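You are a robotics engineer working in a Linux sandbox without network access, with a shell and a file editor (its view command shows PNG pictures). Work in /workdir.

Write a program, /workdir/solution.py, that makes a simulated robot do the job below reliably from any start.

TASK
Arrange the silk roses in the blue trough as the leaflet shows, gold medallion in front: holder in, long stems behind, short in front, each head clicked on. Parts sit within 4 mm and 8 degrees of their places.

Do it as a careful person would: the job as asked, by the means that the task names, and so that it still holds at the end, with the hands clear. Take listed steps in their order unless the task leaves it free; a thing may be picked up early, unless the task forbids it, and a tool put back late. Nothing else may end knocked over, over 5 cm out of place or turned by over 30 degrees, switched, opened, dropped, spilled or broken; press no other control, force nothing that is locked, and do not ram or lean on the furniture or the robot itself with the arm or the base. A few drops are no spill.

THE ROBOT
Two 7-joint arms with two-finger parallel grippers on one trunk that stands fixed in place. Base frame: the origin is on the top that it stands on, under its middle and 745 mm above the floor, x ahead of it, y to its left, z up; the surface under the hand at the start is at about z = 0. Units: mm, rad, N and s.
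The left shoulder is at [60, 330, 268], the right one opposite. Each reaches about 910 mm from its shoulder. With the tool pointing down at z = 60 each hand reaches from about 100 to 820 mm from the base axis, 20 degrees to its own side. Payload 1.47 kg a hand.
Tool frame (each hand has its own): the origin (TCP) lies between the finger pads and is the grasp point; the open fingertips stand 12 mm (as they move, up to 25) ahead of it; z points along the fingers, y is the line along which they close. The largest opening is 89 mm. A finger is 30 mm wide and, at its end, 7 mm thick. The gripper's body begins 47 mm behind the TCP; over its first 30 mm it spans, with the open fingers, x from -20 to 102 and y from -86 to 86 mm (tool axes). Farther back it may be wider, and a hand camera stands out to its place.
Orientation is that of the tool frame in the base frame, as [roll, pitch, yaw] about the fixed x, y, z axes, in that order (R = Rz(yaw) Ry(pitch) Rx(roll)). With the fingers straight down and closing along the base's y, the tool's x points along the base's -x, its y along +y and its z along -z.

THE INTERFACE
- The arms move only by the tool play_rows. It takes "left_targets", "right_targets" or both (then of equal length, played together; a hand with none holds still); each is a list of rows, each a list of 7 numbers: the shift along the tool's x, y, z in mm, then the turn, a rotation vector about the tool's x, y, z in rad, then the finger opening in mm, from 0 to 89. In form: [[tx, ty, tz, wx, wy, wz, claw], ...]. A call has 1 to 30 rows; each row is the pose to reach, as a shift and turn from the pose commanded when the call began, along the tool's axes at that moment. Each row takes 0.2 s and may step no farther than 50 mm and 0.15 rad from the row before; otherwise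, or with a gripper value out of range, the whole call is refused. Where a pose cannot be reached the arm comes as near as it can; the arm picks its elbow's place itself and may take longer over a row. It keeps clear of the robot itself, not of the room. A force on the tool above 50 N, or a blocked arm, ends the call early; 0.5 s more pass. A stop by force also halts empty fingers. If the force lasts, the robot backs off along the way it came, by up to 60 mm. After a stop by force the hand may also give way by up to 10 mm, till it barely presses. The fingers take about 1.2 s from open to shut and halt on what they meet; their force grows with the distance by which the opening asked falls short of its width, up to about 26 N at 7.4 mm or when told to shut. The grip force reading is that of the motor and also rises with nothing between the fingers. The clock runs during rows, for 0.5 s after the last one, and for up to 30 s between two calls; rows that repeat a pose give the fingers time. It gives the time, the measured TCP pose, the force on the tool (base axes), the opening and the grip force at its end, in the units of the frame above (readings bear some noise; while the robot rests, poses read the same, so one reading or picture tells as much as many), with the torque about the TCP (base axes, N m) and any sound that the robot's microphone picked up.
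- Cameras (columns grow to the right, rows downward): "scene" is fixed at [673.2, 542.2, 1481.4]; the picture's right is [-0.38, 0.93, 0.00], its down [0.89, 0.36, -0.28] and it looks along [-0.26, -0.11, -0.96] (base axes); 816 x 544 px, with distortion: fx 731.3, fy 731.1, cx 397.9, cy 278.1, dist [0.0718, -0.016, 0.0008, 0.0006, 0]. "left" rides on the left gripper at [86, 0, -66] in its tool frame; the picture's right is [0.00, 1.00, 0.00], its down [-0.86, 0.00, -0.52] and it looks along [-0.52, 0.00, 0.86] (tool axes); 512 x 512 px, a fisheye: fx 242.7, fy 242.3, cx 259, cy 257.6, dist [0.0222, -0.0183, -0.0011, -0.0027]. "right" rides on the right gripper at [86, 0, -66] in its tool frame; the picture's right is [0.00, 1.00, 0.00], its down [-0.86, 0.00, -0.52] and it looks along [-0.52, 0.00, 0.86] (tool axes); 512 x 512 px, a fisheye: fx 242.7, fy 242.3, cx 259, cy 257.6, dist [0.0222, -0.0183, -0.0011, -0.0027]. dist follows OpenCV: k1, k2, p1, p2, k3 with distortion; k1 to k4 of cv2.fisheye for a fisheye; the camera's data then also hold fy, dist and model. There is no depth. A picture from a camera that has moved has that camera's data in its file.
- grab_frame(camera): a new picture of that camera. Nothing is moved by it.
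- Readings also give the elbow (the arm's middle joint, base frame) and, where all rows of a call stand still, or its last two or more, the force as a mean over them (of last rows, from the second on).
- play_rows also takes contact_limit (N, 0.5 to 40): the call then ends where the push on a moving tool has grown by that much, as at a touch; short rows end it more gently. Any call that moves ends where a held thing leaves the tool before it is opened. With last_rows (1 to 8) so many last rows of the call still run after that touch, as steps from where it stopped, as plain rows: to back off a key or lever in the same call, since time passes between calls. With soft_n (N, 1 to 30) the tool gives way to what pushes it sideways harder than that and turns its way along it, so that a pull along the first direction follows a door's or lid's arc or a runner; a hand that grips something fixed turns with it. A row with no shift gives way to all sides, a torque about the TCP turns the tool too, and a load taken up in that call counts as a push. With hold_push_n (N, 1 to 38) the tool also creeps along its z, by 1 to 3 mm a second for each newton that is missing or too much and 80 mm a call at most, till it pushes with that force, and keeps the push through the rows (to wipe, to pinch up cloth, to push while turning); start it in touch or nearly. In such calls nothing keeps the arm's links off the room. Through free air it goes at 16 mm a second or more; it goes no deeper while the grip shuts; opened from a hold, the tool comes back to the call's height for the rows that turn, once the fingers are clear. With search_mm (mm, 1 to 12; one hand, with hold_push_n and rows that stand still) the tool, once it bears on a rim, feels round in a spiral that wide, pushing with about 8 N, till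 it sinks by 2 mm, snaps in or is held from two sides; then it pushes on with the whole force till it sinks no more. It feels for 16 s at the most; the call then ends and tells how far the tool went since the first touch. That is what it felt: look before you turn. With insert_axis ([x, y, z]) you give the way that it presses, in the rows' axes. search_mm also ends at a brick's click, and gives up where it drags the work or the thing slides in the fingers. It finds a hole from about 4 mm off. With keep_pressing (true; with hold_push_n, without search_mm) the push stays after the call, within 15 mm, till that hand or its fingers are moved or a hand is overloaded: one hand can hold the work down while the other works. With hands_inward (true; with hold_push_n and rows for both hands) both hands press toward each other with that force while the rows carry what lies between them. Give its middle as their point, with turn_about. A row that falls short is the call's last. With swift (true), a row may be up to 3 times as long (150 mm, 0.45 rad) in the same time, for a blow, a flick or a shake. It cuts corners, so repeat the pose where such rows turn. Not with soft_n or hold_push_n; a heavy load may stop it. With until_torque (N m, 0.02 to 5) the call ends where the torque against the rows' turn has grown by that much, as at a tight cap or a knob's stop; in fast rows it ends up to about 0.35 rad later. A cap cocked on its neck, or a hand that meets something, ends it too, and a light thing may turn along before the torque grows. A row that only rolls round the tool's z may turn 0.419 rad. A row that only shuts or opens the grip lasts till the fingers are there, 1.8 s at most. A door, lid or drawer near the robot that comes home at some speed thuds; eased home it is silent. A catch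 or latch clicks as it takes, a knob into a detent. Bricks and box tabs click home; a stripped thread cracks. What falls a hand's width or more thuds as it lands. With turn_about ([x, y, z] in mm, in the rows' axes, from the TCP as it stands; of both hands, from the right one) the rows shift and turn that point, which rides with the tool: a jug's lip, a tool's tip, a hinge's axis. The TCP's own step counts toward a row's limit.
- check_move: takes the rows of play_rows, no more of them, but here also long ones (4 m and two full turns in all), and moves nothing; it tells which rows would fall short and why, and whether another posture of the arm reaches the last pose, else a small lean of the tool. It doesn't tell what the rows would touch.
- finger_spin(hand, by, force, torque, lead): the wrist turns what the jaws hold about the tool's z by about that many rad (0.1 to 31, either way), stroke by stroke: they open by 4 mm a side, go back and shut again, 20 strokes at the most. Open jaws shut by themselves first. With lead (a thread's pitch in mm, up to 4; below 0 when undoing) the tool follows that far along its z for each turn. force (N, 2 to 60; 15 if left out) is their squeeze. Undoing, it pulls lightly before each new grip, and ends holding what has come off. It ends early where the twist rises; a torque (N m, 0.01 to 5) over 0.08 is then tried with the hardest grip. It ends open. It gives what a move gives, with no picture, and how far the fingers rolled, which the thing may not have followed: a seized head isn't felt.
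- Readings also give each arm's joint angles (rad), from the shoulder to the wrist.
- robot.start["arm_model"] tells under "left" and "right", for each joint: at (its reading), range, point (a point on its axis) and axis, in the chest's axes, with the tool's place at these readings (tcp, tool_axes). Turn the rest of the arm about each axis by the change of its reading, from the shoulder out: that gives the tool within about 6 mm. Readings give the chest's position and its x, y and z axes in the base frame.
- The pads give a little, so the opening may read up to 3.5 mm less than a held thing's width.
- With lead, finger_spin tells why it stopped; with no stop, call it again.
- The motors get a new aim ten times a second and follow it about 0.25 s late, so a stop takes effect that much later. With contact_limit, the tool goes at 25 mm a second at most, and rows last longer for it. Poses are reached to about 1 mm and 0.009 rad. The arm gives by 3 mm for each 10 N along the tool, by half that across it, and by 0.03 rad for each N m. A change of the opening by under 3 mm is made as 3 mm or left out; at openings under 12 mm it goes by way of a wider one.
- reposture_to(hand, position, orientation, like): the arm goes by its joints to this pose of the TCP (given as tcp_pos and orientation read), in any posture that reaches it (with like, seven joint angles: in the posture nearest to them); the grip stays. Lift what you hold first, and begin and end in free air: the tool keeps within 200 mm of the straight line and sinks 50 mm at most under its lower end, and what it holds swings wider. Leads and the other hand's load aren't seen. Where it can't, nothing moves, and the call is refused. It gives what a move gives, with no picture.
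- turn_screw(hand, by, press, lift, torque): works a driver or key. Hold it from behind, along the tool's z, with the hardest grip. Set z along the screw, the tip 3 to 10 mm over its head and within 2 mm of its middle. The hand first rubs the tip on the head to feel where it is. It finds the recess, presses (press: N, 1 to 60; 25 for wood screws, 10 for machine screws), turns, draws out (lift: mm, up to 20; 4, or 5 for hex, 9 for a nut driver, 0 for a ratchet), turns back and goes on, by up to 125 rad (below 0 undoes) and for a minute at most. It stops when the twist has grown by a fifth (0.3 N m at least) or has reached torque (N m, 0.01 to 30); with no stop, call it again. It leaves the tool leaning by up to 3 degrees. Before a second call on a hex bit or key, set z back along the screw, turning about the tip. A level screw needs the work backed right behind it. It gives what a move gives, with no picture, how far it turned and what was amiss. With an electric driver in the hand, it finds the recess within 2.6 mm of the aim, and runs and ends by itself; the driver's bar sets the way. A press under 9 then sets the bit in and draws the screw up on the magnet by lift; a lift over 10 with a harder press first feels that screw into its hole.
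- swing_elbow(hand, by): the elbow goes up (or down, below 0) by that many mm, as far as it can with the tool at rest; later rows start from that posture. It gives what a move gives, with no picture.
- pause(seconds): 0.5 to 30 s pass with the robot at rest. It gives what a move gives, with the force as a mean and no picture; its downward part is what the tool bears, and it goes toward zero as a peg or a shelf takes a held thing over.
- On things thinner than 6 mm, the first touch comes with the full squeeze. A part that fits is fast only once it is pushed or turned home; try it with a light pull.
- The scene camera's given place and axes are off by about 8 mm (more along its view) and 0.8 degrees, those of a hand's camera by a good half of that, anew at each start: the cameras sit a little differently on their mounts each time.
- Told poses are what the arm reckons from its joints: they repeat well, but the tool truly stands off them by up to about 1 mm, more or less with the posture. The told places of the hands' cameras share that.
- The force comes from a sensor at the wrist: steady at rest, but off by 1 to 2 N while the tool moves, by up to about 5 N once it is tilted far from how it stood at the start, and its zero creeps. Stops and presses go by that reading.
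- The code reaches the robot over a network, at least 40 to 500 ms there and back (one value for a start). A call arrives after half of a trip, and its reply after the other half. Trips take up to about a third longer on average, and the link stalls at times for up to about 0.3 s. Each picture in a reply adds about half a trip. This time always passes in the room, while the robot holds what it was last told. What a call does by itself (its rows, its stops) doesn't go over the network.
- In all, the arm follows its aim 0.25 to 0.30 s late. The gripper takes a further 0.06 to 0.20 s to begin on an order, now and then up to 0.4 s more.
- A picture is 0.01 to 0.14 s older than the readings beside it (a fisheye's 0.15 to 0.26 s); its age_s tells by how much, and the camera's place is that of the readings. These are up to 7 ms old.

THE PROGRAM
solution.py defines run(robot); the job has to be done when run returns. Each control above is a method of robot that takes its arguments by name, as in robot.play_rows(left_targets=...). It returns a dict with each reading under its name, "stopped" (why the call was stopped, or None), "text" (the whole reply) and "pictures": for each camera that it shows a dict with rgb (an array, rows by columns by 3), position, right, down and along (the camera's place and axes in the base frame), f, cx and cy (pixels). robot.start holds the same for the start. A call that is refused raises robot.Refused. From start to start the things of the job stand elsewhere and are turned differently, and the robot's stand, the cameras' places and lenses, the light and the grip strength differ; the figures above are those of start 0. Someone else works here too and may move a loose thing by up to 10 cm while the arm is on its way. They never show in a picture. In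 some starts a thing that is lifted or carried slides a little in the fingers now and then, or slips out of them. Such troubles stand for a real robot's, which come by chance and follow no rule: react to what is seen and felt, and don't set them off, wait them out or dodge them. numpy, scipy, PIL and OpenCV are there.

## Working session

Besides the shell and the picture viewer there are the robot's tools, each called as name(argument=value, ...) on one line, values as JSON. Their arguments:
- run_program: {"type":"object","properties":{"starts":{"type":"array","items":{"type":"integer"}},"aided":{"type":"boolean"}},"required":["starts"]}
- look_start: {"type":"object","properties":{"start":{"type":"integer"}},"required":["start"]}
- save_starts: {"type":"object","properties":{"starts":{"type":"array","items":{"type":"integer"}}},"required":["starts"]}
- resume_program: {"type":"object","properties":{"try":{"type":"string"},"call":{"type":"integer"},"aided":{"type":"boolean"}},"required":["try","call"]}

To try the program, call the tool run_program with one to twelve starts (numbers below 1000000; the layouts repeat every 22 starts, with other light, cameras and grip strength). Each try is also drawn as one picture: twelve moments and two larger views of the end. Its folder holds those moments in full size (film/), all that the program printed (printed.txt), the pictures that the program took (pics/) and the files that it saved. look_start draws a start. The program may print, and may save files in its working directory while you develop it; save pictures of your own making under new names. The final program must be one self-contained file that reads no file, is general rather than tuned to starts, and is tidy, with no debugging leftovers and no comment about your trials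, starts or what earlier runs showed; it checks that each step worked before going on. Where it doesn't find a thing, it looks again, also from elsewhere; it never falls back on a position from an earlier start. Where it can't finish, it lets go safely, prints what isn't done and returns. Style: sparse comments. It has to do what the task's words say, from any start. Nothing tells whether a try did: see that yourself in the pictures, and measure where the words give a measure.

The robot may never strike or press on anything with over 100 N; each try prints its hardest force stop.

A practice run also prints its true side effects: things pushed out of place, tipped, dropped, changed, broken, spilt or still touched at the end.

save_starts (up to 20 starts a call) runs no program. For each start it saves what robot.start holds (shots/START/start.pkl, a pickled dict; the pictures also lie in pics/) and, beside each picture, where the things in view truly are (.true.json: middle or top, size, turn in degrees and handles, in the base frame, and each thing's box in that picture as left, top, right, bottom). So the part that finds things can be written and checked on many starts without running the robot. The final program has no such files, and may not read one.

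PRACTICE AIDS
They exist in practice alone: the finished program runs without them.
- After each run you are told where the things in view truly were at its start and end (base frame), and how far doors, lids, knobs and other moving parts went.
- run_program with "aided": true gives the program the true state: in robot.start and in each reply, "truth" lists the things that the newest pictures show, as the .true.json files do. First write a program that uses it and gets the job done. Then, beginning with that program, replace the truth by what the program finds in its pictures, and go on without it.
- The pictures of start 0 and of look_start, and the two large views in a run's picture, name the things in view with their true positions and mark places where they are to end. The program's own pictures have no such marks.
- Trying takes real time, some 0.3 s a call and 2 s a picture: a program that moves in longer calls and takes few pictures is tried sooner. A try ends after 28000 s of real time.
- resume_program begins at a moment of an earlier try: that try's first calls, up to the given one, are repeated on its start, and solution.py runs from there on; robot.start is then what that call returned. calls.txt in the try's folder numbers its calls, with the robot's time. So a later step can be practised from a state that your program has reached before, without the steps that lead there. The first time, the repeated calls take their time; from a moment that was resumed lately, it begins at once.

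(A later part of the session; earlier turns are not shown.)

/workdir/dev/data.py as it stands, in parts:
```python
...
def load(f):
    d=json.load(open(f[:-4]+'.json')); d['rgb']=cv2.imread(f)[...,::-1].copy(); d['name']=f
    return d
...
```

```bash
cd /workdir && cat dev/job.py
```

```text
# Holes are numbered as in HOLES; the odd ones are in the back row, away from the medallion.
STEMS = {5: "long", 3: "long", 1: "long", 4: "short", 2: "short", 0: "short"}
HEADS = {0: "pink", 2: "yellow", 4: "pink", 1: "white", 3: "red", 5: "white"}
GRASP = {"long": 119.0, "short": 92.0}
ACROSS = {"long": 94.0, "short": 83.0}
ASKEW = math.radians(20)
CRUISE = 275.0


def hand(claw):
    """Boxes (low and high corner, in the tool's axes) round the fingers, links, body, camera and wrist."""
    halves = (16 + claw / 2, 58 + claw / 3, 55, 25, 55)
    spans = ((-16, 16, 26), (-9, 9, -25), (-26, 32, -47), (30, 114, -62), (-55, 55, -115))
    return np.array([[[low, -half, -330], [high, half, front]] for half, (low, high, front) in zip(halves, spans)])


def around(step, turns):
    """Offsets in a plane, from the middle outward."""
    grid = box(*[np.arange(-turns, turns + 1)] * 2, [0]) @ [[1, 0, 0], [0.5, 0.87, 0], [0, 0, 0]]
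    return sorted((step * p for p in grid if np.linalg.norm(p) < turns + 0.1), key=lambda p: math.hypot(p[0], 1.1 * p[1]))


class Job:
    def __init__(self, robot):
        self.robot, self.arm = robot, Arm(robot, "left")
        self.mount = np.zeros(6)
        self.trough = self.held = self.spare = None
        self.filled, self.stems, self.heads, self.loose = False, {}, {}, []
        self.surveys = 0

    # Moving and looking

    def look(self):
        return View(self.robot.grab_frame(camera="left")["pictures"]["left"], self.arm, self.mount)

    def reaches(self, p, R):
        return any(q[5] * self.arm.wrist > 0 for q in self.arm.chain.postures(p, R))

    def clear(self, p, R, but=None):
        """Whether the hand at this pose keeps off all known things."""
        things = [thing for thing in self.loose + self.placed() + [self.trough] if not but or span(thing.p, but.p) > 15]
        points, boxes = ((np.vstack([thing.cloud() for thing in things]) - p) @ R)[:, None], hand(self.arm.claw)
        return not ((points > boxes[:, 0] - 5) & (points < boxes[:, 1] + 5)).all(2).any()

    def rise(self, z=CRUISE, gently=0):
        if gently:
            self.arm.shift(gently * UP, step=6)
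        for _ in range(3):
            if self.arm.p[2] < z - 5:
                self.arm.shift((z - self.arm.p[2]) * UP, step=25)
        if self.held:
            self.holding()

    def hover(self, p, headings, ahead=0.0):
        """Go over the things to the first heading in reach, with the point ahead of the TCP at p."""
        poses = [(p - ahead * way(a), down(a)) for a in headings]
        for p, R in sorted(poses, key=lambda pose: not self.reaches(*pose)):
            if self.arm.travel(p, R):
                return
            if self.arm.stopped:
                raise Trouble("the arm met something on its way")
        raise Trouble("a place is out of reach")

    def ease(self, p, R=None, step=8, limit=4):
        if not self.arm.move(p, R, step=step, contact_limit=limit):
            raise Trouble("the hand touched something")

    def survey(self, low=-40, high=640):
        """Pictures along the board, from other places each time."""
        self.rise()
        x, ys = 400 - 20 * (self.surveys % 3), np.linspace(low, high, round((high - low) / 150) + 1 + self.surveys % 2)
        self.surveys += 1
        views = []
        for y in ys[::-1] if self.arm.p[1] > ys.mean() else ys:
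            self.hover(np.array([x, y, CRUISE]), (PI, 2.5, 3.8))
            views.append(self.look())
        return views

    def placed(self):
        return [thing.on(self.trough) for thing in (*self.stems.values(), *self.heads.values())]

    def track(self):
        """Find the trough again from where the hand is. True if it is where it was."""
        held = [self.held.on(self.arm)] if self.held else []
        view = self.look().hide([part for thing in held + self.placed() for part in thing.parts()], 3)
        cover = "filled trough" if self.filled else "trough"
        seen = fit([view], cover, self.trough, (9, 9, 0, 0, 0, 0.2))
        if seen.share > 0.8 and np.abs(seen.point(HOLES) - self.trough.point(HOLES)).max() < 1.8:
            return True
        seen = fit([view], cover, seen, (9, 9, 0, 0, 0, 0.2), blurs=(5, 2, 1))
        if seen.share < 0.8:
            seen = self.spot_trough(self.survey(100, 500))
        self.trough = seen
        return False

    def spot_trough(self, views):
        cover = "filled trough" if self.filled else "trough"
        seen = find_trough(views, cover)
        if seen is None:
            raise Trouble("the trough isn't seen")
        if self.trough and seen.R[:, 0] @ self.trough.R[:, 0] < 0:
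            seen = seen.moved(0, spin(PI), seen.p)
        return fit(nearest(views, seen.p, 2), cover, seen, (9, 9, 0, 0, 0, 0.2), blurs=(5, 2, 1))

    def tool_pose(self, target):
        """The pose of the tool that brings the held thing to target."""
        R = target.R @ self.held.R.T
        return target.p - R @ self.held.p, R

    def take(self, thing, width):
        self.arm.grip(0)
        if abs(self.arm.gap - width) > 3.5:
            self.arm.grip(min(89, width + 25))
            raise Trouble(f"the grip missed ({thing.kind})")
        held, pads = thing.seen_from(self.arm), np.array([1, 0, 1])
        self.held, self.width = Thing(held.kind, held.p * pads, turning(held.R[:, 2], held.R[:, 2] * pads) @ held.R), width
        self.loose = [other for other in self.loose if span(other.p, thing.p) > 15]

    def holding(self):
        if self.arm.gap < 0.6 * self.width:
            kind, self.held = self.held.kind, None
            raise Trouble(f"it slipped out of the fingers ({kind})")

    def release(self, claw):
        self.arm.grip(claw)
        self.held = None

    def lower(self):
        """Lower the held thing onto the board, let go and rise. Tells where it was left."""
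        arm = self.arm
        lowest = self.held.on(arm).cloud()[:, 2].min()
        if arm.shift((BOARD + 20 - lowest) * UP, step=12, contact_limit=3):
            arm.shift(-36 * UP, step=2, contact_limit=2)
        left = self.held.on(arm)
        self.release(min(89, self.width + 20))
        self.rise(gently=40)
        return left

    def set_down(self):
        """Put what the hand holds on the free part of the board."""
        self.rise(CRUISE + 30)
        self.hover(at(self.spare, CRUISE + 30), self.arm.yaw + np.array([0, 0.6, -0.6, PI]))
        self.lower()

    # Trough and holder

    def prepare(self):
        """Find trough and holder, calibrate the camera on the holder's holes, and find the front."""
        self.arm.grip(89)
        views = self.survey()
        self.holder = self.spot_holder(views)
        self.spare = self.holder.p
        for _ in range(4):
            sights = []
            for k, z, aside in ((0, 217, 1.3), (1, 217, -1.4), (1, 165, 1.4), (2, 165, 0), (2, 217, 1.3), (0, 165, -1.3)):
                heading = bearing(self.holder.p - self.arm.chain.shoulder) + 1.1 + 2 * k
                self.hover(at(self.holder.p - 70 * way(heading + aside), z), heading + np.array([0, 0.4, -0.4]))
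                view = self.look()
                match = match_holes(view, TOP - 27, 0.15)
                if match:
                    sights.append((view, *match))
                    self.holder = match[0]
            if len(sights) > 4:
                mount, self.holder, error = calibrate(sights)
                if error < 0.5:
                    break
            else:
                self.holder = self.spot_holder(self.survey())
        else:
            raise Trouble("the camera couldn't be calibrated")
        self.mount = mount
        self.trough = self.spot_trough([view.place(mount) for view in views])
        self.overlook()
        for _ in range(4):
            front = self.trough.yaw - PI / 2
            self.hover(at(self.trough.p + 150 * way(front), 215), front + np.array([0, 0.5, -0.5, 1, -1, 1.5, -1.5]), 86)
            view = self.look()
            medallion = self.trough.point(box(np.arange(-6, 7, 2), [-52], np.arange(54, 67, 2)))
            if np.nan_to_num(view.sample(COVER["gold"](view), medallion)).mean() > 0.3:
                return
            self.trough = self.trough.moved(0, spin(PI), self.trough.p)
        raise Trouble("the medallion isn't seen")

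    def spot_holder(self, views):
        matches = [(span(view.p, match[0].p), match[0]) for view in views
                   for match in [match_holes(view, TOP - 27, 0.15)] if match]
        if not matches:
            raise Trouble("the holder isn't seen")
        return min(matches, key=lambda match: match[0])[1]

    def lengthwise(self, thing):
        return thing.yaw % PI + np.array([0, PI])

    def overlook(self):
        """Measure the empty trough from straight above, till it stays put."""
        self.rise(215)
        for _ in range(5):
            self.hover(at(self.trough.p, 215), self.lengthwise(self.trough), 60)
            if self.track():
                self.trough = fit([self.look()], "trough", self.trough, (9, 9, 0, 0, 0, 0.2))
                return
        raise Trouble("the trough doesn't stay put")

    def pick_holder(self):
        arm = self.arm
        arm.grip(89)
        self.overlook()
        for _ in range(6):
            self.hover(at(self.holder.p, 215), self.lengthwise(self.holder))
            before = self.holder
            self.ease(at(before.p, 150), step=20)
            match = match_holes(self.look(), TOP - 27, 0.04)
            self.holder = match[0] if match else self.spot_holder(self.survey())
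            if match and span(before.p, self.holder.p) < 1.5:
                break
            self.rise(215)
        else:
            raise Trouble("the holder doesn't stay put")
        self.spare = self.holder.p
        heading = arm.yaw + wrap(self.holder.yaw - arm.yaw, PI)
        arm.claw = 40
        self.ease(at(self.holder.p, 115), down(heading), step=15)
        self.ease(at(self.holder.p, 81), down(heading))
        self.take(Thing("holder", self.holder.p, spin(heading)), 10)
        self.rise(228, gently=20)

    def put_holder(self):
        arm = self.arm
        self.pick_holder()
        for _ in range(2):
            self.track()
            self.hover(at(self.trough.p, 228), sorted(self.lengthwise(self.trough), key=lambda a: abs(wrap(a - arm.yaw))))
            level = lambda p, z: Thing("holder", at(p, z), spin(arm.yaw + wrap(self.trough.yaw - arm.yaw, PI)))
            for z in (150, 135):
                self.holding()
                seen = fit([self.look()], "holder", self.held.on(arm), (3, 1, 5, 0.01, 0.03, 0.05), arm.R, arm.p)
                self.held = seen.seen_from(arm)
                arm.move(*self.tool_pose(level(self.trough.p, z)), step=10, contact_limit=5)
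            for offset in around(2.2, 1):
                self.aim(level(self.trough.p + offset, 135), 5)
                if arm.shift(-16 * UP, step=3, contact_limit=5):
                    arm.shift(-46 * UP, step=5, contact_limit=6)
                self.holding()
                if self.held.on(arm).p[2] < TOP + 15:
                    self.release(40)
                    self.filled = True
                    return self.rise(215)
                arm.shift((135 - self.held.on(arm).p[2]) * UP, step=8)
            self.rise(228)
            self.hover(at(self.spare, 228), self.lengthwise(self.holder))
        raise Trouble("the holder doesn't go into the trough")

    def check_holder(self):
        """Measure the holder in the trough, and nudge it to the middle."""
        for nudges in (2, 1, 0):
            holder = self.seated_holder()
            self.holes = holder.seen_from(self.trough).point(HOLES)
            if not nudges or np.abs(self.holes - HOLES)[:, :2].max() < 1.3:
                return
            heading = self.arm.yaw + wrap(holder.yaw - self.arm.yaw, PI)
            self.arm.claw = 30
            self.ease(at(holder.p, 150), down(heading), step=20)
            self.ease(at(holder.p, TOP + 29), down(heading))
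            self.arm.grip(0)
            self.arm.move(at(self.trough.p, TOP + 30), down(heading + wrap(self.trough.yaw - holder.yaw)), contact_limit=4)
            self.arm.grip(30)
            self.rise(215)

    def seated_holder(self):
        self.arm.grip(89)
        for turn in (0, 1, -1):
            self.hover(at(self.trough.p, 215), self.lengthwise(self.trough) + turn, 40)
            view = self.look()
            match = match_holes(view, TOP, 0.025)
            if match:
                self.trough = fit([view], "filled trough", self.trough, (9, 9, 0, 0, 0, 0.2))
                if span(match[0].p, self.trough.p) < 4:
                    return match[0].moved(0, spin(PI * (match[0].R[:, 0] @ self.trough.R[:, 0] < 0)), match[0].p)
        raise Trouble("the holder doesn't sit in the trough")

    # Stems

    def pick_stem(self, stem, hole):
        arm, length = self.arm, LENGTH[stem.kind]
        goal, foot = self.trough.point(self.holes[hole]), stem.p[2]
        self.rise()
        self.hover(at(stem.p, 230), stem.yaw % PI + np.array([0.8, 0.8 + PI, -0.8, PI - 0.8]) + PI * (stem.yaw % PI < 1))
        arm.grip(24)
        views = [self.look()]
        stem = self.study(views, stem)

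        def merit(a):
            pick, put = down(stem.yaw + a), down(self.trough.yaw + a)
            return (not self.clear(at(stem.p, foot + GRASP[stem.kind]), pick, stem),
                    not (self.reaches(at(goal, 310), put) and self.reaches(at(stem.p, 230), pick)))

        heading = stem.yaw + min((ASKEW, PI - ASKEW, -ASKEW, PI + ASKEW), key=merit)
        self.hover(at(stem.p, 230), [heading])
        self.ease(at(stem.p, foot + length + 42), down(heading), step=15)
        views.append(self.look())
        seen = self.study(views, stem)
        if span(seen.p, stem.p) > 2.5 or seen.kind != stem.kind:
            raise Trouble("the stem has moved")
        heading += wrap(seen.yaw - stem.yaw, PI)
        self.ease(at(seen.p, seen.p[2] + length + 30), down(heading))
        self.ease(at(seen.p, seen.p[2] + GRASP[stem.kind]), down(heading))
        self.take(Thing(seen.kind, seen.p, seen.R), 8)
        self.rise(GRASP[stem.kind] + 160, gently=30)

    def study(self, views, stem):
        """A standing stem's length, place and heading, from close by."""
        guesses = [Thing(kind, stem.p, spin(stem.yaw + turn), SOCKET) for kind in LENGTH for turn in (0, PI)]
        seen = max((fit(views, "stem", guess, (4, 4, 0.5 * len(views) - 0.5, 0, 0, 0.3)) for guess in guesses), key=lambda s: s.gain)
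        if seen.share < 0.75:
            raise Trouble("the stem isn't where it was")
        return seen

    def sight(self, hole):
        """Measure the held stem and the hole under it in one picture."""
        arm, view = self.arm, self.look()
        self.holding()
        goal = self.trough.point(self.holes[hole])
        spot = min(view.hit(view.holes(), TOP), key=lambda p: span(p, goal), default=None)
        if spot is None or span(spot, goal) > 4.5:
            spot = goal
        view.hide([part for thing in self.placed() for part in thing.parts()], 2)
        view.hide([arm.p + box((-16, 16), (-9, 9), (-25, 28)) @ arm.R.T, spot + ring(5, 0)], 1)
        stem = self.held.on(arm)
        seen = fit([view], "stem on holder", stem, (0.5, 0.4, 2, 0.012, 0.03, 0.2), arm.R, arm.p + 15 * arm.R[:, 2], (2, 1))
        self.held = Thing(stem.kind, seen.p, seen.R @ spin(stem.yaw - seen.yaw)).seen_from(arm)
        return spot

    def aim(self, target, limit=3):
        """Bring the held thing to target, closing the gap that the first move leaves."""
        p, R = self.tool_pose(target)
        for k in range(3):
            if not self.arm.move(p, R, step=8, settle=1, contact_limit=limit) or span(self.held.on(self.arm).p, target.p) < 0.25:
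                break

    def put_stem(self, hole):
        arm, kind = self.arm, self.held.kind
        upright = lambda p, z: Thing(kind, at(p, z), spin(self.trough.yaw))
        for _ in range(4):
            goal = self.trough.point(self.holes[hole])
            p, R = self.tool_pose(upright(goal, 200))
            self.hover(p, [bearing(R[:, 0])])
            self.holding()
            if self.track():
                break
        for attempt in range(3):
            self.ease(*self.tool_pose(upright(goal, TOP + 28)), step=12)
            before = self.held
            goal = self.sight(hole)
            if np.linalg.norm(before.p - self.held.p) > 2:
                self.ease(*self.tool_pose(upright(goal, TOP + 28)))
                goal = self.sight(hole)
            level = TOP + 7
            for offset in around(0.9, 1 + attempt):
                self.aim(upright(goal + arm.R @ offset, level))
                arm.shift((TOP - 8 - level) * UP, step=2, contact_limit=2.5)
                if not arm.stopped:
                    arm.shift((FLOOR - 7 - self.held.on(arm).p[2]) * UP, step=5, contact_limit=4)
                self.holding()
                foot = self.held.on(arm).p
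                if foot[2] < TOP - 12:
                    self.release(24)
                    self.stems[hole] = Thing(kind, at(foot, FLOOR), self.trough.R, TOP - FLOOR).seen_from(self.trough)
                    return
                level = foot[2] + 2.5
                arm.shift(2.5 * UP)
        raise Trouble("the stem doesn't go into its hole")

    def check_stem(self, hole):
        """Look at a stem in its hole, and turn it if its leaves don't run along the trough."""
        arm, stem = self.arm, self.stems[hole].on(self.trough)
        for _ in range(3):
            self.rise(FLOOR + LENGTH[stem.kind] + 55)
            others = [part for thing in self.placed() if span(thing.p, stem.p) > 10 for part in thing.parts()]
            seen = fit([self.look().hide(others, 2)], "stem on holder", stem, (0.7, 0.7, 3, 0, 0, 0.3))
            if seen.share < 0.5:
                del self.stems[hole]
                raise Trouble("the stem isn't in its hole")
            error = wrap(self.trough.yaw - seen.yaw, PI)
            if abs(error) < 0.07:
                return
            heading = arm.yaw + wrap(seen.yaw + ASKEW - arm.yaw, PI)
            heading = min(heading, heading - 2 * ASKEW, key=lambda a: abs(a - arm.yaw))
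            self.ease(at(stem.p, arm.p[2]), down(heading))
            self.ease(at(stem.p, FLOOR + GRASP[stem.kind]), down(heading))
            arm.grip(0)
            arm.move(arm.p, down(heading + error))
            arm.grip(24)

    def pick_lying(self, stem, lean):
        """Grip a lying stem above its leaves, the hand leaning toward its top."""
        arm, kind = self.arm, stem.kind
        middle, heading = stem.point([0, 0, LENGTH[kind] / 2]), bearing(stem.R[:, 2])
        arm.grip(20)
        views = []
        for turn in (1.2, -1.2):
            self.rise(215)
            self.hover(at(middle, 215), heading + turn * np.array([1, 1.4, 0.6]))
            if self.clear(at(middle, 110), arm.R, stem):
                self.ease(at(middle, 110), step=20)
            views.append(self.look())
        seen = best_fit(views, lying(middle, stem.R[:, 2]), (8, 8, 8, 0.5, 0.5, 0.5))
        if seen.share < 0.7 or seen.kind != kind:
            raise Trouble("the stem isn't where it was")
        grasp, heading = seen.point([0, 0, ACROSS[kind]]), bearing(seen.R[:, 2])
        turns = [down(a) @ Rot.from_euler("y", -lean).as_matrix() for a in (heading, heading + PI)[:2 - bool(lean)]]
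        turns = [R for R in turns if self.clear(grasp - 20 * R[:, 2], R, stem)]
        if not turns:
            raise Trouble("there is no room for the hand at the stem")
        self.rise(215)
        self.hover(at(grasp, 215), [bearing(R[:, 0]) for R in turns])
        R = max(turns, key=lambda R: R[:, 0] @ arm.R[:, 0])
        level = grasp - 26 * R[:, 2]
        self.ease(level + 45 * UP, R, step=15)
        self.ease(level + 14 * UP, R, step=8)
        arm.move(level - 9 * UP, R, step=2, contact_limit=3)
        if arm.p[2] - 15 * math.sin(lean) > level[2] - 1.5:
            raise Trouble("the fingers don't get down beside the stem")
        self.take(seen, 8)
        self.rise(gently=20)

    def stand_up(self, stem):
        """Lay a fallen stem on the free part of the board, take it anew there and stand it on its foot."""
        arm, kind = self.arm, stem.kind
        self.pick_lying(stem, 0)
        arm.wrist = 1
        level = Rot.from_euler("y", -1.2).as_matrix()
        along = min(self.lengthwise(self.trough), key=lambda a: not self.clear(at(self.spare, 90), down(a) @ level.T))
        self.hover(at(self.spare, CRUISE), [along + PI * (self.held.R[0, 2] < 0)])
        self.pick_lying(self.lower(), 0.35)
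        turn = turning(self.held.on(arm).R[:, 2], UP)
        p, R = self.tool_pose(Thing(kind, at(self.spare, 130), turn @ self.held.on(arm).R))
        if not (arm.move(p, R) and arm.move(p - 80 * UP, R, step=15, contact_limit=4)):
            raise Trouble("the stem can't be turned upright")
        self.holding()
        stem = self.lower()
        arm.wrist = -1
        return Thing(kind, at(stem.p, BOARD), spin(stem.yaw), SOCKET)

    def choose(self, kind):
        if not any(thing.kind == kind for thing in self.loose):
            self.take_stock()
        things = [thing for thing in self.loose if thing.kind == kind]
        if not things:
            raise Trouble("none is seen")
        return min(things, key=lambda thing: (thing.lean > 0.2, span(thing.p, self.trough.p)))

    def plant(self, hole):
        stem = self.choose(STEMS[hole])
        self.pick_stem(self.stand_up(stem) if stem.lean > 0.2 else stem, hole)
        self.put_stem(hole)
        self.check_stem(hole)

    def take_stock(self):
        self.arm.grip(89)
        views = self.survey()
        self.loose = find_stems(views, self.trough)
        for colour in set(HEADS.values()):
            wanted = sum(HEADS[hole] == colour and hole not in self.heads for hole in HEADS)
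            self.loose += find_heads(views, self.trough, colour)[:wanted]

    # Heads

    def pick_head(self, head):
        arm = self.arm
        self.rise()
        arm.claw = 70
        heading = min(PI / 2 + np.array([0, 0.7, -0.7, PI / 2, PI]), key=lambda a: (
            not self.clear(at(head.p, 57), down(a), head), not self.reaches(at(head.p, 240), down(a))))
        self.hover(at(head.p, CRUISE), [heading])
        for z in (140, 100):
            self.ease(at(head.p, z), down(heading), step=20)
            view, before = self.look(), head
            head = fit([view], head.kind, head, (9, 9, 0, 0, 0, 0), blurs=(5, 2, 1))
            if head.share < 0.8 or shade(view, head) != head.kind:
                raise Trouble("the head isn't where it was")
        if span(before.p, head.p) > 4:
            raise Trouble("the head has moved")
        self.ease(at(head.p, 57), down(heading))
        self.take(head, 48.5)
        self.rise(gently=20)

    def put_head(self, hole):
        arm, kind = self.arm, self.held.kind
        seat = FLOOR + LENGTH[STEMS[hole]] + 21
        for _ in range(4):
            goal = self.stems[hole].on(self.trough).p
            self.hover(at(goal, CRUISE), self.lengthwise(self.trough))
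            self.holding()
            if self.track():
                break
        R = arm.R.copy()
        upright = lambda p, z: Thing(kind, at(p, z), down(bearing(R[:, 0])) @ self.held.R)
        outward = at(goal - arm.chain.shoulder, 0) / span(goal, arm.chain.shoulder)
        self.ease(*self.tool_pose(upright(goal, seat + 22)), step=12)
        level, highest = seat + 18, seat + 8
        for offset in around(1.7, 1) + around(1.7, 3):
            self.aim(upright(goal + R @ offset, level))
            arm.shift((seat - 6 - level) * UP, step=2.5, contact_limit=3)
            self.holding()
            z = self.held.on(arm).p[2]
            highest = max(highest, z)
            if z < highest - 2:
                arm.shift(-9 * (UP + 0.3 * outward), step=2, contact_limit=17)
                if "snap" in arm.text:
                    arm.move(*self.tool_pose(upright(goal, self.held.on(arm).p[2] + 0.5)))
                    self.release(64)
                    self.heads[hole] = Thing(kind, at(goal, seat)).seen_from(self.trough)
                    return
            level = highest + 3
            arm.shift((level - self.held.on(arm).p[2]) * UP)
        raise Trouble("the head doesn't click on")

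    def crown(self, hole):
        self.pick_head(self.choose(HEADS[hole]))
        self.put_head(hole)
        head = self.heads.pop(hole).on(self.trough)
        self.rise(head.p[2] + 60)
        view = self.look().hide([part for other in self.heads.values() for part in other.on(self.trough).parts()], 3)
        seen = fit([view], head.kind, head, (4, 4, 0, 0, 0, 0))
        if seen.share < 0.6 or span(seen.p, head.p) > 10:
            raise Trouble("the head isn't on its stem")
        self.heads[hole] = head.seen_from(self.trough)

    # The whole job

    def attempt(self, name, step, done=lambda: False, tries=4):
        for _ in range(tries):
            try:
                step()
                return True
            except (Trouble, self.robot.Refused) as trouble:
                print(f"{name}: {trouble}")
                self.loose, self.arm.wrist = [], -1
                self.recover()
                if done():
                    return True
        print(f"not done: {name}")
        return False

    def recover(self):
        for _ in range(2):
            try:
                if self.held:
                    self.set_down()
                return self.rise()
            except (Trouble, self.robot.Refused) as trouble:
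                print(f"letting go: {trouble}")

    def run(self):
        right = Arm(self.robot, "right")
        if right.p[1] > -250:
            right.move(at(right.p, max(right.p[2], 330)))
            right.move(np.array([480, -380, 380]), down(PI / 2), step=40)
        if (self.attempt("finding the trough", self.prepare) and self.attempt("holder", self.put_holder)
                and self.attempt("holder's seat", self.check_holder)):
            for hole, kind in STEMS.items():
                self.attempt(f"{kind} stem", lambda: self.plant(hole), lambda: hole in self.stems)
            self.loose = []
            for hole, colour in HEADS.items():
                if hole in self.stems:
                    self.attempt(f"{colour} head", lambda: self.crown(hole))
                else:
                    print(f"not done: {colour} head")
        else:
            print("not done: stems and heads")
        self.rise(330)


def run(robot):
    Job(robot).run()
```

```bash
cd /workdir && cat dev/dbg.py dev/off.py dev/data.py dev/w8.py dev/show.sh dev/edit.py; ls runs | tail -12; ls runs/024_start36 | head -20
```

```text
import json, pickle, traceback, sys as _sys
np.set_printoptions(precision=2, suppress=True, linewidth=200)
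LOG = []; TXT = open('dbg.txt', 'w'); STATE = {'t': 0, 'truth': []}
def note(*a): print('%6.1f' % STATE['t'], *a, file=TXT, flush=True)
_read = Arm.read
def read(s, rep):
    _read(s, rep); STATE['t'] = rep['time_s']
    x = [l[:160] for l in rep['text'].split('\n') if not l.startswith(('right_', 'left_', 'chest', 'time', 'left joints', 'right joints')) and not any(k in l for k in ('picture', 'hardest press', 'stops so far'))]
    if x: note('  X', s.p, s.force, x)
Arm.read = read
def look(s):
    rep = s.robot.grab_frame(camera='left'); STATE['truth'] = rep.get('truth', [])
    f = _sys._getframe(1); tag = f.f_code.co_name + '<' + f.f_back.f_code.co_name
    LOG.append(dict(tag=tag, truth=STATE['truth'], p=s.arm.p.tolist(), R=s.arm.R.tolist(), yaw=s.arm.yaw, gap=s.arm.gap, t=STATE['t'], q=s.arm.q.tolist(), mount=s.mount.tolist(),
                    held=s.held and [s.held.kind, s.held.p.tolist(), s.held.R.tolist()], placed=[[t.kind, t.p.tolist(), t.R.tolist()] for t in s.placed()]))
    json.dump(LOG, open('log.json', 'w'))
    note('look', len(LOG) - 1, tag, s.arm.p, round(s.arm.yaw, 2), s.arm.gap)
    return View(rep['pictures']['left'], s.arm, s.mount)
Job.look = look
def truth_of(t):
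    key = {'long': 'rose stem', 'short': 'rose stem', 'trough': 'trough', 'holder': 'holder'}.get(t.kind, 'silk')
    c = t.point([0, 0, {'long': 64, 'short': 46.5, 'trough': 47, 'holder': -10}.get(t.kind, -10.5)])
    T = [u for u in STATE['truth'] if key in u['name']]
    if not T: return ''
    u = min(T, key=lambda u: np.linalg.norm(c - u['centre']))
    return 'err %s yaw %.1f tilt %.1f/%d' % (c - u['centre'], wrap(math.degrees(t.yaw) - u['yaw'], 360 if t.kind in LENGTH else 180), math.degrees(t.lean), u['tilt'])
_fit = fit
def fit(views, cover, thing, *a, **k):
    r = _fit(views, cover, thing, *a, **k); who = _sys._getframe(1).f_code.co_name
    if who not in ('<listcomp>', '<genexpr>') and not (who == 'best_fit' and k.get('blurs') == (2.5,)):
        note('  fit', who, r.kind, r.p, 'd', r.p - thing.p, 'dyaw %.1f share %.2f spill %.2f' % (math.degrees(wrap(r.yaw - thing.yaw)), r.share, r.spill), truth_of(r))
    return r
def spy(name, show=lambda s, r: ''):
    f = getattr(Job, name)
    def g(s, *a, **k):
        r = f(s, *a, **k); note(name, show(s, r)); return r
    setattr(Job, name, g)
spy('study', lambda s, r: '%s %s yaw %.1f share %.2f %s' % (r.kind, r.p, math.degrees(r.yaw), r.share, truth_of(r)))
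spy('prepare', lambda s, r: '%s trough %s %.1f' % (s.mount * [1, 1, 1, 1e3, 1e3, 1e3], s.trough.p, math.degrees(s.trough.yaw)))
spy('sight', lambda s, r: 'hole %s held %s' % (r, s.held.p))
spy('aim', lambda s, r: s.held.on(s.arm).p)
spy('take', lambda s, r: '%s %s gap %.1f' % (s.held.kind, s.held.p, s.arm.gap))
spy('take_stock', lambda s, r: [(t.kind, t.p.round().tolist(), round(t.lean, 1)) for t in s.loose])
spy('put_stem'); spy('put_head'); spy('put_holder'); spy('check_holder', lambda s, r: s.holes[[0, 5]].ravel())
_cal = calibrate
def calibrate(s):
    r = _cal(s); note('calibrate', len(s), r[0] * [1, 1, 1, 1e3, 1e3, 1e3], r[2], truth_of(r[1])); return r
_init = Trouble.__init__
Trouble.__init__ = lambda s, *a: (note('TROUBLE', *a), Exception.__init__(s, *a))[1]

spy('lower', lambda s, r: '%s %s lean %.1f' % (r.kind, r.p, math.degrees(r.lean)))
spy('seated_holder', lambda s, r: r.seen_from(s.trough).point(HOLES)[[0, 5]].ravel())
_run = Job.run
def run_(s):
    try:
        _run(s)
    except Exception:
        note(traceback.format_exc()); print(traceback.format_exc())
    s.arm.grip(89); s.hover(at(s.trough.p, 340), [PI / 2, PI]); s.look()
Job.run = run_
import sys,itertools,time,pickle; sys.path.insert(0,'dev')
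from data import *
from mont import *
import types
np.set_printoptions(precision=2,suppress=True,linewidth=170)
def setup(g,*files):
    for f in files: exec(open(f'dev/{f}.py').read(),g)
def arm(l): return types.SimpleNamespace(p=np.array(l['p']),R=np.array(l['R']),gap=l['gap'])
def wb(v): 
    n=np.dstack([np.exp(v.b),np.ones_like(v.b),np.exp(v.r)])*v.light[...,None]
    return np.clip(n**.8*200,0,255).astype('u1')
cm=lambda a,lo,hi: cv2.applyColorMap((np.clip((a-lo)/(hi-lo),0,1)*255).astype('u1'),cv2.COLORMAP_TURBO)
import json,glob,numpy as np,cv2
def load(f):
    d=json.load(open(f[:-4]+'.json')); d['rgb']=cv2.imread(f)[...,::-1].copy(); d['name']=f
    return d
def log(run):
    L=json.load(open(f'runs/{run}/log.json')); F=[f for f in sorted(glob.glob(f'runs/{run}/pics/*_left.png')) if not f.split('/')[-1].startswith('000')]
    assert len(F)==len(L),(len(F),len(L))
    for l,f in zip(L,F): l['file']=f
    return L
def near(T, name, p, d=1e9):
    c = [t for t in T if name in t['name'] and np.linalg.norm(np.array(t['centre'][:len(p)]) - p) < d]
    return min(c, key=lambda t: np.linalg.norm(np.array(t['centre'][:len(p)]) - p)) if c else None
import os
RUNS=sorted(r for r in os.listdir('runs') if r[:3] in ('018','019','020'))
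from off import *
setup(globals(),'motion','vision')
def things(l): return [Thing(k,p,np.array(R),36 if k in LENGTH else -np.inf) for k,p,R in l['placed']]
ims=[]
for run,t0,cov in (('024_start36',917.4,'filled trough'),('024_start28',736.6,'filled trough'),('024_start28',208.4,'stem on holder'),('024_start36',455.8,'stem on holder')):
    l=min(log(run),key=lambda l:abs(l['t']-t0)); v=View(load(l['file']),arm(l),np.array(l['mount'])); a=Thing('x',l['p'],np.array(l['R']))
    if l['held']: v.hide([p for t in things(l)+[Thing(l['held'][0],l['held'][1],np.array(l['held'][2])).on(a)] for p in t.parts()],3)
    im=wb(v); im2=cm(COVER[cov](v),0,1); im2[~v.open]//=2
    c=np.s_[20:340,90:410] if l['held'] else np.s_[110:290,170:350]
    ims.append(np.vstack([cv2.resize(m[c],(380,380),interpolation=cv2.INTER_CUBIC) for m in (im,im2)]))
cv2.imwrite('v/a.png',np.hstack(ims))
# usage: show.sh run from to
awk -v a=$2 -v b=$3 '$1+0>=a && $1+0<=b' runs/$1/dbg.txt | grep -v "survey<" | sed 's/\["stopped in row \([0-9]*\) (left hand): the force on the tool.*/STOP \1/; s/ spill [0-9.-]*//' | tr -s ' ' | cut -c1-${4:-150}
def sub(path, pairs):
    s=open(path).read()
    for a,b in pairs:
        if isinstance(a,tuple):
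            i=s.index(a[0]); j=s.index(a[1],i); s=s[:i]+b+s[j:]
        else:
            assert s.count(a)==1,(a,s.count(a)); s=s.replace(a,b)
    open(path,'w').write(s)
021_start11
021_start2
023_start24
023_start28
023_start31
023_start36
023_start37
023_start38
024_start28
024_start36
024_start37
024_start38
calls.txt
dbg.txt
film
film.png
log.json
pics
printed.txt
solution.py
```

```bash
cd /workdir && cat runs/024_start36/printed.txt | head -40; cat runs/024_start28/printed.txt | head -40; grep -n "" runs/024_start28/dbg.txt | wc -l
```

```text
red head: the trough isn't seen
red head: the head isn't where it was
red head: the head isn't where it was
red head: the head isn't where it was
not done: red head
white head: the trough isn't seen
white head: the trough isn't seen
white head: the trough isn't seen
white head: the trough isn't seen
not done: white head
red head: the trough isn't seen
red head: none is seen
red head: none is seen
red head: the head isn't where it was
not done: red head
white head: the head doesn't click on
white head: the head has moved
white head: the head isn't where it was
white head: the head has moved
not done: white head
503
```

```bash
cd /workdir && cat > dev/t1.py <<'E'
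import json,glob
for f in sorted(glob.glob('shots/*/pics/*scene.true.json'))[:22]:
    T=json.load(open(f)); T=T if isinstance(T,list) else T.get('things',T)
    print(f.split('/')[1], [ (t['name'].split()[0][:3], round(t['yaw'])) for t in T if 'trough' in t['name'] or 'silk' in t['name']])
E
python dev/t1.py 2>&1 | head -30; ls shots/0 shots/0/pics | head -20
```

```text
0 [('blu', 123), ('whi', 93), ('red', 93), ('whi', 93), ('pin', 93), ('yel', 93), ('pin', 93)]
1 [('blu', 88), ('whi', 88), ('red', 88), ('whi', 88), ('pin', 88), ('yel', 88), ('pin', 88)]
10 [('blu', -75), ('whi', 92), ('red', 92), ('whi', 92), ('pin', 92), ('yel', 92), ('pin', 92)]
11 [('blu', -61), ('whi', 91), ('red', 91), ('whi', 91), ('pin', 91), ('yel', 91), ('pin', 91)]
12 [('blu', 90), ('whi', 90), ('red', 90), ('whi', 90), ('pin', 90), ('yel', 90), ('pin', 90)]
13 [('blu', 86), ('whi', 86), ('red', 86), ('whi', 86), ('pin', 86), ('yel', 86), ('pin', 86)]
14 [('blu', 91), ('whi', 91), ('red', 91), ('whi', 91), ('pin', 91), ('yel', 91), ('pin', 91)]
15 [('blu', -102), ('whi', 87), ('red', 87), ('whi', 87), ('pin', 87), ('yel', 87), ('pin', 87)]
16 [('blu', 90), ('whi', 90), ('red', 90), ('whi', 90), ('pin', 90), ('yel', 90), ('pin', 90)]
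17 [('blu', 88), ('whi', 88), ('red', 88), ('whi', 88), ('pin', 88), ('yel', 88), ('pin', 88)]
18 [('blu', 90), ('whi', 90), ('red', 90), ('whi', 90), ('pin', 90), ('yel', 90), ('pin', 90)]
19 [('blu', 87), ('whi', 87), ('red', 87), ('whi', 87), ('pin', 87), ('yel', 87), ('pin', 87)]
2 [('blu', 89), ('whi', 89), ('red', 89), ('whi', 89), ('pin', 89), ('yel', 89), ('pin', 89)]
3 [('blu', 89), ('whi', 89), ('red', 89), ('whi', 89), ('pin', 89), ('yel', 89), ('pin', 89)]
31 [('blu', 87), ('whi', 87), ('red', 87), ('whi', 87), ('pin', 87), ('yel', 87), ('pin', 87)]
36 [('blu', 91), ('whi', 91), ('red', 91), ('whi', 91), ('pin', 91), ('yel', 91), ('pin', 91)]
38 [('blu', 90), ('whi', 90), ('red', 90), ('whi', 90), ('pin', 90), ('yel', 90), ('pin', 90)]
4 [('blu', 91), ('whi', 91), ('red', 91), ('whi', 91), ('pin', 91), ('yel', 91), ('pin', 91)]
5 [('blu', 86), ('whi', 86), ('red', 86), ('whi', 86), ('pin', 86), ('yel', 86), ('pin', 86)]
58 [('blu', 91), ('whi', 91), ('red', 91), ('whi', 91), ('pin', 91), ('yel', 91), ('pin', 91)]
6 [('blu', 93), ('whi', 89), ('red', 89), ('whi', 89), ('pin', 89), ('yel', 89), ('pin', 89)]
60 [('blu', 90), ('whi', 90), ('red', 90), ('whi', 90), ('pin', 90), ('yel', 90), ('pin', 90)]
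shots/0:
pics
start.pkl

shots/0/pics:
000_left.json
000_left.png
000_left.true.json
000_right.json
000_right.png
000_right.true.json
000_scene.json
000_scene.png
000_scene.true.json
```

```bash
cd /workdir && sh dev/show.sh 024_start28 640 1000 170 | head -120
```

```text
 642.9 look 99 pick_head<crown [441.4 336.1 139.9] 0.87 69.7
 642.9 fit pick_head white [449.22 339.99 52. ] d [7.22 3.99 0. ] dyaw 0.0 share 0.85 err [ 2.22 2.99 11.5 ] yaw 1.0 tilt 0.0/0
 645.4 look 100 pick_head<crown [448.8 340.1 100. ] 0.87 69.7
 645.4 fit pick_head white [450.81 341.9 52. ] d [1.59 1.9 0. ] dyaw 0.0 share 0.84 err [ 3.81 4.9 11.5 ] yaw 1.0 tilt 0.0/0
 650.7 take white [-0.37 0. 5.5 ] gap 48.1
 658.2 look 101 track<put_head [278.7 283.7 274.4] 1.62 48.1
 658.2 fit track trough [303.95 349.93 0. ] d [0.37 0.21 0. ] dyaw -0.0 share 0.69 err [-0.05 -0.07 -0. ] yaw -0.1 tilt 0.0/0
 658.2 fit track trough [303.95 349.94 0. ] d [-0.01 0.01 0. ] dyaw -0.0 share 0.69 err [-0.05 -0.06 -0. ] yaw -0.1 tilt 0.0/0
 674.8 TROUBLE the trough isn't seen
 691.4 X [446.6 336.3 98. ] [0.2 0. 0.9] STOP 19
 697.0 lower white [446.97 336.32 92.5 ] lean 0.2
 711.0 take_stock [('red', [288.0, 514.0, 52.0], 0.0), ('white', [448.0, 338.0, 52.0], 0.0), ('white', [294.0, 682.0, 52.0], 0.0)]
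 722.2 look 113 pick_head<crown [447.8 338. 140. ] 1.57 69.7
 722.2 fit pick_head white [451.96 340.65 52. ] d [3.96 2.65 0. ] dyaw 0.0 share 0.84 err [-1.04 4.65 11.5 ] yaw 49.0 tilt 0.0/0
 724.7 look 114 pick_head<crown [452.3 340.3 100.1] 1.56 69.7
 724.7 fit pick_head white [452.59 342.15 52. ] d [0.63 1.5 0. ] dyaw 0.0 share 0.84 err [-0.41 6.15 11.5 ] yaw 49.0 tilt 0.0/0
 729.1 take white [0.05 0. 4.8 ] gap 47.5
 736.6 look 115 track<put_head [278.3 284.1 275.3] 1.62 47.5
 736.6 fit track trough [303.79 349.8 0. ] d [0.2 0.08 0. ] dyaw 0.0 share 0.66 err [-0.21 -0.2 0. ] yaw 0.0 tilt 0.0/0
 736.6 fit track trough [303.79 349.74 0. ] d [ 0. -0.06 0. ] dyaw -0.0 share 0.66 err [-0.21 -0.26 0. ] yaw -0.0 tilt 0.0/0
 748.2 TROUBLE the trough isn't seen
 760.5 X [446.4 336.7 98.8] [ 0.3 -0.1 0.2] STOP 19
 766.0 lower white [446.35 336.71 94. ] lean 0.1
 783.1 take_stock [('red', [288.0, 516.0, 52.0], 0.0), ('white', [296.0, 682.0, 52.0], 0.0), ('white', [452.0, 336.0, 52.0], 0.0)]
 794.4 look 127 pick_head<crown [451.9 335.7 139.5] 1.57 70.0
 794.4 fit pick_head white [451.99 341.74 52. ] d [-0.01 5.74 0. ] dyaw 0.0 share 0.85 err [-0.01 4.74 11.5 ] yaw -46.0 tilt 0.0/0
 796.9 look 128 pick_head<crown [452.2 342.1 100.4] 1.57 70.0
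 796.9 fit pick_head white [452.08 343.02 52. ] d [0.09 1.28 0. ] dyaw 0.0 share 0.83 err [ 0.08 6.02 11.5 ] yaw -46.0 tilt 0.0/0
 801.5 take white [ 0.03 -0. 4.7 ] gap 47.2
 808.8 look 129 track<put_head [278.5 283.9 275. ] 1.62 47.2
 808.8 fit track trough [303.92 349.51 0. ] d [ 0.33 -0.21 0. ] dyaw -0.1 share 0.67 err [-0.08 -0.49 0. ] yaw -0.1 tilt 0.0/0
 808.8 fit track trough [303.87 349.53 0. ] d [-0.05 0.02 0. ] dyaw 0.0 share 0.67 err [-0.13 -0.47 0. ] yaw -0.1 tilt 0.0/0
 820.2 TROUBLE the trough isn't seen
 832.3 X [447.2 336.9 97.9] [ 0. -0.3 0.3] STOP 19
 838.0 lower white [447.17 336.91 93.2 ] lean 0.1
 851.0 take_stock [('red', [288.0, 518.0, 52.0], 0.0), ('white', [294.0, 682.0, 52.0], 0.0), ('white', [454.0, 360.0, 52.0], 0.0)]
 863.0 look 141 pick_head<crown [288. 517.9 140.4] 1.57 70.0
 863.0 fit pick_head red [289.77 515.03 52. ] d [ 1.77 -2.97 0. ] dyaw 0.0 share 0.93 err [-0.23 0.03 -0.5 ] yaw -89.0 tilt 0.0/0
 865.5 look 142 pick_head<crown [290.4 515.2 99.7] 1.57 70.0
 865.5 fit pick_head red [290.33 514.58 52. ] d [ 0.57 -0.44 0. ] dyaw 0.0 share 0.96 err [ 0.33 -0.42 -0.5 ] yaw -89.0 tilt 0.0/0
 869.8 take red [0.37 0. 5.1 ] gap 48.4
 875.3 look 143 track<put_head [276.2 348.8 274.9] 1.62 48.4
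 875.3 fit track trough [304.08 349.11 0. ] d [ 0.5 -0.6 0. ] dyaw 0.0 share 0.73 err [ 0.08 -0.89 -0. ] yaw -0.0 tilt 0.0/0
 875.3 fit track trough [304.04 349.12 0. ] d [-0.05 0. 0. ] dyaw -0.0 share 0.73 err [ 0.04 -0.88 0. ] yaw -0.0 tilt 0.0/0
 888.2 TROUBLE the trough isn't seen
 901.5 X [447.2 336. 97.2] [ 0. -0.2 -0.2] STOP 19
 907.9 lower red [446.82 336. 92.1 ] lean 0.1
 920.6 take_stock [('white', [292.0, 682.0, 52.0], 0.0), ('white', [452.0, 360.0, 52.0], 0.0)]
 920.6 TROUBLE none is seen
 935.3 take_stock [('white', [294.0, 684.0, 52.0], 0.0), ('white', [444.0, 364.0, 52.0], 0.0)]
 935.3 TROUBLE none is seen
 952.9 take_stock [('red', [412.0, 266.0, 52.0], 0.0), ('white', [296.0, 682.0, 52.0], 0.0), ('white', [448.0, 362.0, 52.0], 0.0)]
 964.2 look 168 pick_head<crown [412.8 266. 139.4] 1.57 69.7
 964.2 fit pick_head red [429.94 289.44 52. ] d [17.94 23.44 0. ] dyaw 0.0 share 0.72 err [ 0.94 15.44 11.5 ] yaw 68.0 tilt 0.0/180
 964.2 TROUBLE the head isn't where it was
 982.5 take_stock [('red', [422.0, 278.0, 52.0], 0.0), ('white', [448.0, 364.0, 52.0], 0.0), ('white', [292.0, 684.0, 52.0], 0.0)]
 993.4 look 176 pick_head<crown [447.7 363.4 140.2] 1.57 69.7
 993.4 fit pick_head white [452.82 369.12 52. ] d [4.82 5.12 0. ] dyaw 0.0 share 0.80 err [-0.18 12.12 14.5 ] yaw 37.0 tilt 0.0/52
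 996.8 look 177 pick_head<crown [452.9 368.5 99.8] 1.57 69.7
 996.8 fit pick_head white [453.19 372.22 52. ] d [0.37 3.09 0. ] dyaw 0.0 share 0.81 err [ 0.19 15.22 14.5 ] yaw 37.0 tilt 0.0/52
```

```bash
cd /workdir && grep -n "691.4\|760.5" runs/024_start28/dbg.txt | cut -c1-400; grep -n "STOP\|stopped" runs/024_start36/dbg.txt | tail -12 | cut -c1-260; awk '$0 ~ /69[01]\.|68[0-9]\./' runs/024_start28/calls.txt | cut -c1-300 | head
```

```text
260: 691.4   X [446.6 336.3  98. ] [0.2 0.  0.9] ["stopped in row 19 (left hand): the force on the tool changed by as much as was asked; the commanded pose now lies on the row's line, as far along as the tool go"]
283: 760.5   X [446.4 336.7  98.8] [ 0.3 -0.1  0.2] ["stopped in row 19 (left hand): the force on the tool changed by as much as was asked; the commanded pose now lies on the row's line, as far along as the tool go"]
358:1142.3   X [284.  391.9 207.9] [-0.4 -1.2  0.5] ["stopped in row 4 (left hand): the force on the tool changed by as much as was asked; the commanded pose now lies on the row's line, as far along as the tool got"]
360:1146.0   X [283.6 390.4 208. ] [-0.3 -1.5  0.1] ["stopped in row 4 (left hand): the force on the tool changed by as much as was asked; the commanded pose now lies on the row's line, as far along as the tool got"]
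362:1152.0   X [284.  393.5 208.1] [-0.4 -1.6  0.2] ["stopped in row 3 (left hand): the force on the tool changed by as much as was asked; the commanded pose now lies on the row's line, as far along as the tool got"]
364:1158.0   X [285.  390.6 208. ] [-0.3 -1.4  0.3] ["stopped in row 3 (left hand): the force on the tool changed by as much as was asked; the commanded pose now lies on the row's line, as far along as the tool got"]
366:1164.1   X [282.  391.7 208. ] [-0.2 -1.6  0.3] ["stopped in row 4 (left hand): the force on the tool changed by as much as was asked; the commanded pose now lies on the row's line, as far along as the tool got"]
368:1170.1   X [285.  393.2 208.1] [-0.1 -1.2  0.4] ["stopped in row 4 (left hand): the force on the tool changed by as much as was asked; the commanded pose now lies on the row's line, as far along as the tool got"]
370:1173.7   X [282.5 392.8 208.1] [-0.3 -1.2  0.3] ["stopped in row 4 (left hand): the force on the tool changed by as much as was asked; the commanded pose now lies on the row's line, as far along as the tool got"]
372:1179.7   X [285.9 389.2 208. ] [-0.1 -1.5  0.2] ["stopped in row 3 (left hand): the force on the tool changed by as much as was asked; the commanded pose now lies on the row's line, as far along as the tool got"]
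374:1185.7   X [282.2 390.7 208. ] [ 0.1 -1.6  0.1] ["stopped in row 4 (left hand): the force on the tool changed by as much as was asked; the commanded pose now lies on the row's line, as far along as the tool got"]
376:1191.6   X [285.2 393.7 208.1] [ 0.  -1.5  0. ] ["stopped in row 4 (left hand): the force on the tool changed by as much as was asked; the commanded pose now lies on the row's line, as far along as the tool got"]
378:1198.1   X [282.  394.2 201.4] [ 0.  -1.5  0.1] ["stopped in row 6 (left hand): the force on the tool changed by as much as was asked; the commanded pose now lies on the row's line, as far along as the tool got"]
379:1200.1   X [281.  394.  200.2] [ 0.  -1.4  1.2] ['heard: snap', "stopped in row 5 (left hand): the force on the tool changed by as much as was asked; the commanded pose now lies on the row's line, as far along as the tool got"]
432 682.0 s reposture_to
433 691.4 s play_rows
```

```bash
cd /workdir && grep -B2 "lower" runs/024_start36/dbg.txt | cut -c1-200; sed -n 430,436p runs/024_start28/calls.txt; python - <<'E'
import json
L=json.load(open('runs/024_start28/log.json'))
for t in L[102]['truth']+L[101]['truth']: print(t['name'],t['centre'],t.get('size'),t['yaw'],t['tilt'])
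E
```

```text
 275.0 take long [-93.57   0.    24.59] gap 8.1
 309.0   X [457.4 330.4  42.3] [ 0.  -0.5  0.6] ["stopped in row 11 (left hand): the force on the tool changed by as much as was asked; the commanded pose now lies on the row's line, as far along as t
 315.1 lower long [455.13 423.96  17.81] lean 85.7
--
 352.8 take long [-91.84  -0.    46.37] gap 8.1
 369.2   X [455.3 351.4 108.3] [-0.9 -0.6  1.1] ["stopped in row 14 (left hand): the force on the tool changed by as much as was asked; the commanded pose now lies on the row's line, as far along as t
 375.0 lower long [455.09 331.08   7.45] lean 0.4
--
 931.5 TROUBLE the trough isn't seen
 945.2   X [455.7 330.1  96.6] [-0.1 -1.5  0.3] ["stopped in row 18 (left hand): the force on the tool changed by as much as was asked; the commanded pose now lies on the row's line, as far along as t
 951.8 lower red [455.76 330.08  90.9 ] lean 0.5
430 678.1 s reposture_to
431 679.6 s reposture_to
432 682.0 s reposture_to
433 691.4 s play_rows
434 693.1 s play_rows
435 695.1 s play_rows
436 697.0 s play_rows
blue flower trough [304.0, 350.0, 47.0] [210.0, 105.0, 76.0] 93.0 0
green stem holder [303.0, 352.0, 70.0] [194.0, 89.0, 68.0] 93.0 0
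long rose stem [278.0, 285.0, 108.0] [45.0, 20.0, 128.0] 98.0 0
long rose stem [275.0, 351.0, 108.0] [45.0, 20.0, 128.0] 96.0 0
long rose stem [272.0, 417.0, 108.0] [45.0, 20.0, 128.0] 93.0 0
short rose stem [334.0, 287.0, 91.0] [45.0, 20.0, 93.0] 94.0 0
short rose stem [332.0, 353.0, 91.0] [45.0, 20.0, 93.0] 92.0 0
short rose stem [327.0, 419.0, 91.0] [45.0, 20.0, 93.0] 93.0 0
white silk rose [366.0, 100.0, 248.0] [49.0, 49.0, 41.0] -51.0 0
red silk rose [290.0, 515.0, 42.0] [49.0, 49.0, 41.0] 89.0 0
white silk rose [293.0, 679.0, 42.0] [49.0, 49.0, 41.0] 89.0 0
pink silk rose [334.0, 287.0, 150.0] [49.0, 49.0, 41.0] 92.0 0
yellow silk rose [332.0, 353.0, 150.0] [49.0, 49.0, 41.0] 92.0 0
pink silk rose [327.0, 419.0, 150.0] [49.0, 49.0, 41.0] 91.0 0
brown work board [347.0, 339.0, 16.0] [760.0, 320.0, 31.0] 89.0 0
blue flower trough [304.0, 350.0, 47.0] [210.0, 105.0, 76.0] 93.0 0
green stem holder [303.0, 352.0, 70.0] [194.0, 89.0, 68.0] 93.0 0
long rose stem [278.0, 285.0, 108.0] [45.0, 20.0, 128.0] 98.0 0
long rose stem [275.0, 351.0, 108.0] [45.0, 20.0, 128.0] 96.0 0
long rose stem [272.0, 417.0, 108.0] [45.0, 20.0, 128.0] 93.0 0
short rose stem [334.0, 287.0, 91.0] [45.0, 20.0, 93.0] 94.0 0
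short rose stem [332.0, 353.0, 91.0] [45.0, 20.0, 93.0] 92.0 0
short rose stem [327.0, 419.0, 91.0] [45.0, 20.0, 93.0] 93.0 0
white silk rose [279.0, 277.0, 247.0] [49.0, 49.0, 41.0] -138.0 0
red silk rose [290.0, 515.0, 42.0] [49.0, 49.0, 41.0] 89.0 0
white silk rose [293.0, 679.0, 42.0] [49.0, 49.0, 41.0] 89.0 0
pink silk rose [334.0, 287.0, 150.0] [49.0, 49.0, 41.0] 92.0 0
yellow silk rose [332.0, 353.0, 150.0] [49.0, 49.0, 41.0] 92.0 0
pink silk rose [327.0, 419.0, 150.0] [49.0, 49.0, 41.0] 91.0 0
brown work board [347.0, 339.0, 16.0] [760.0, 320.0, 31.0] 89.0 0
```

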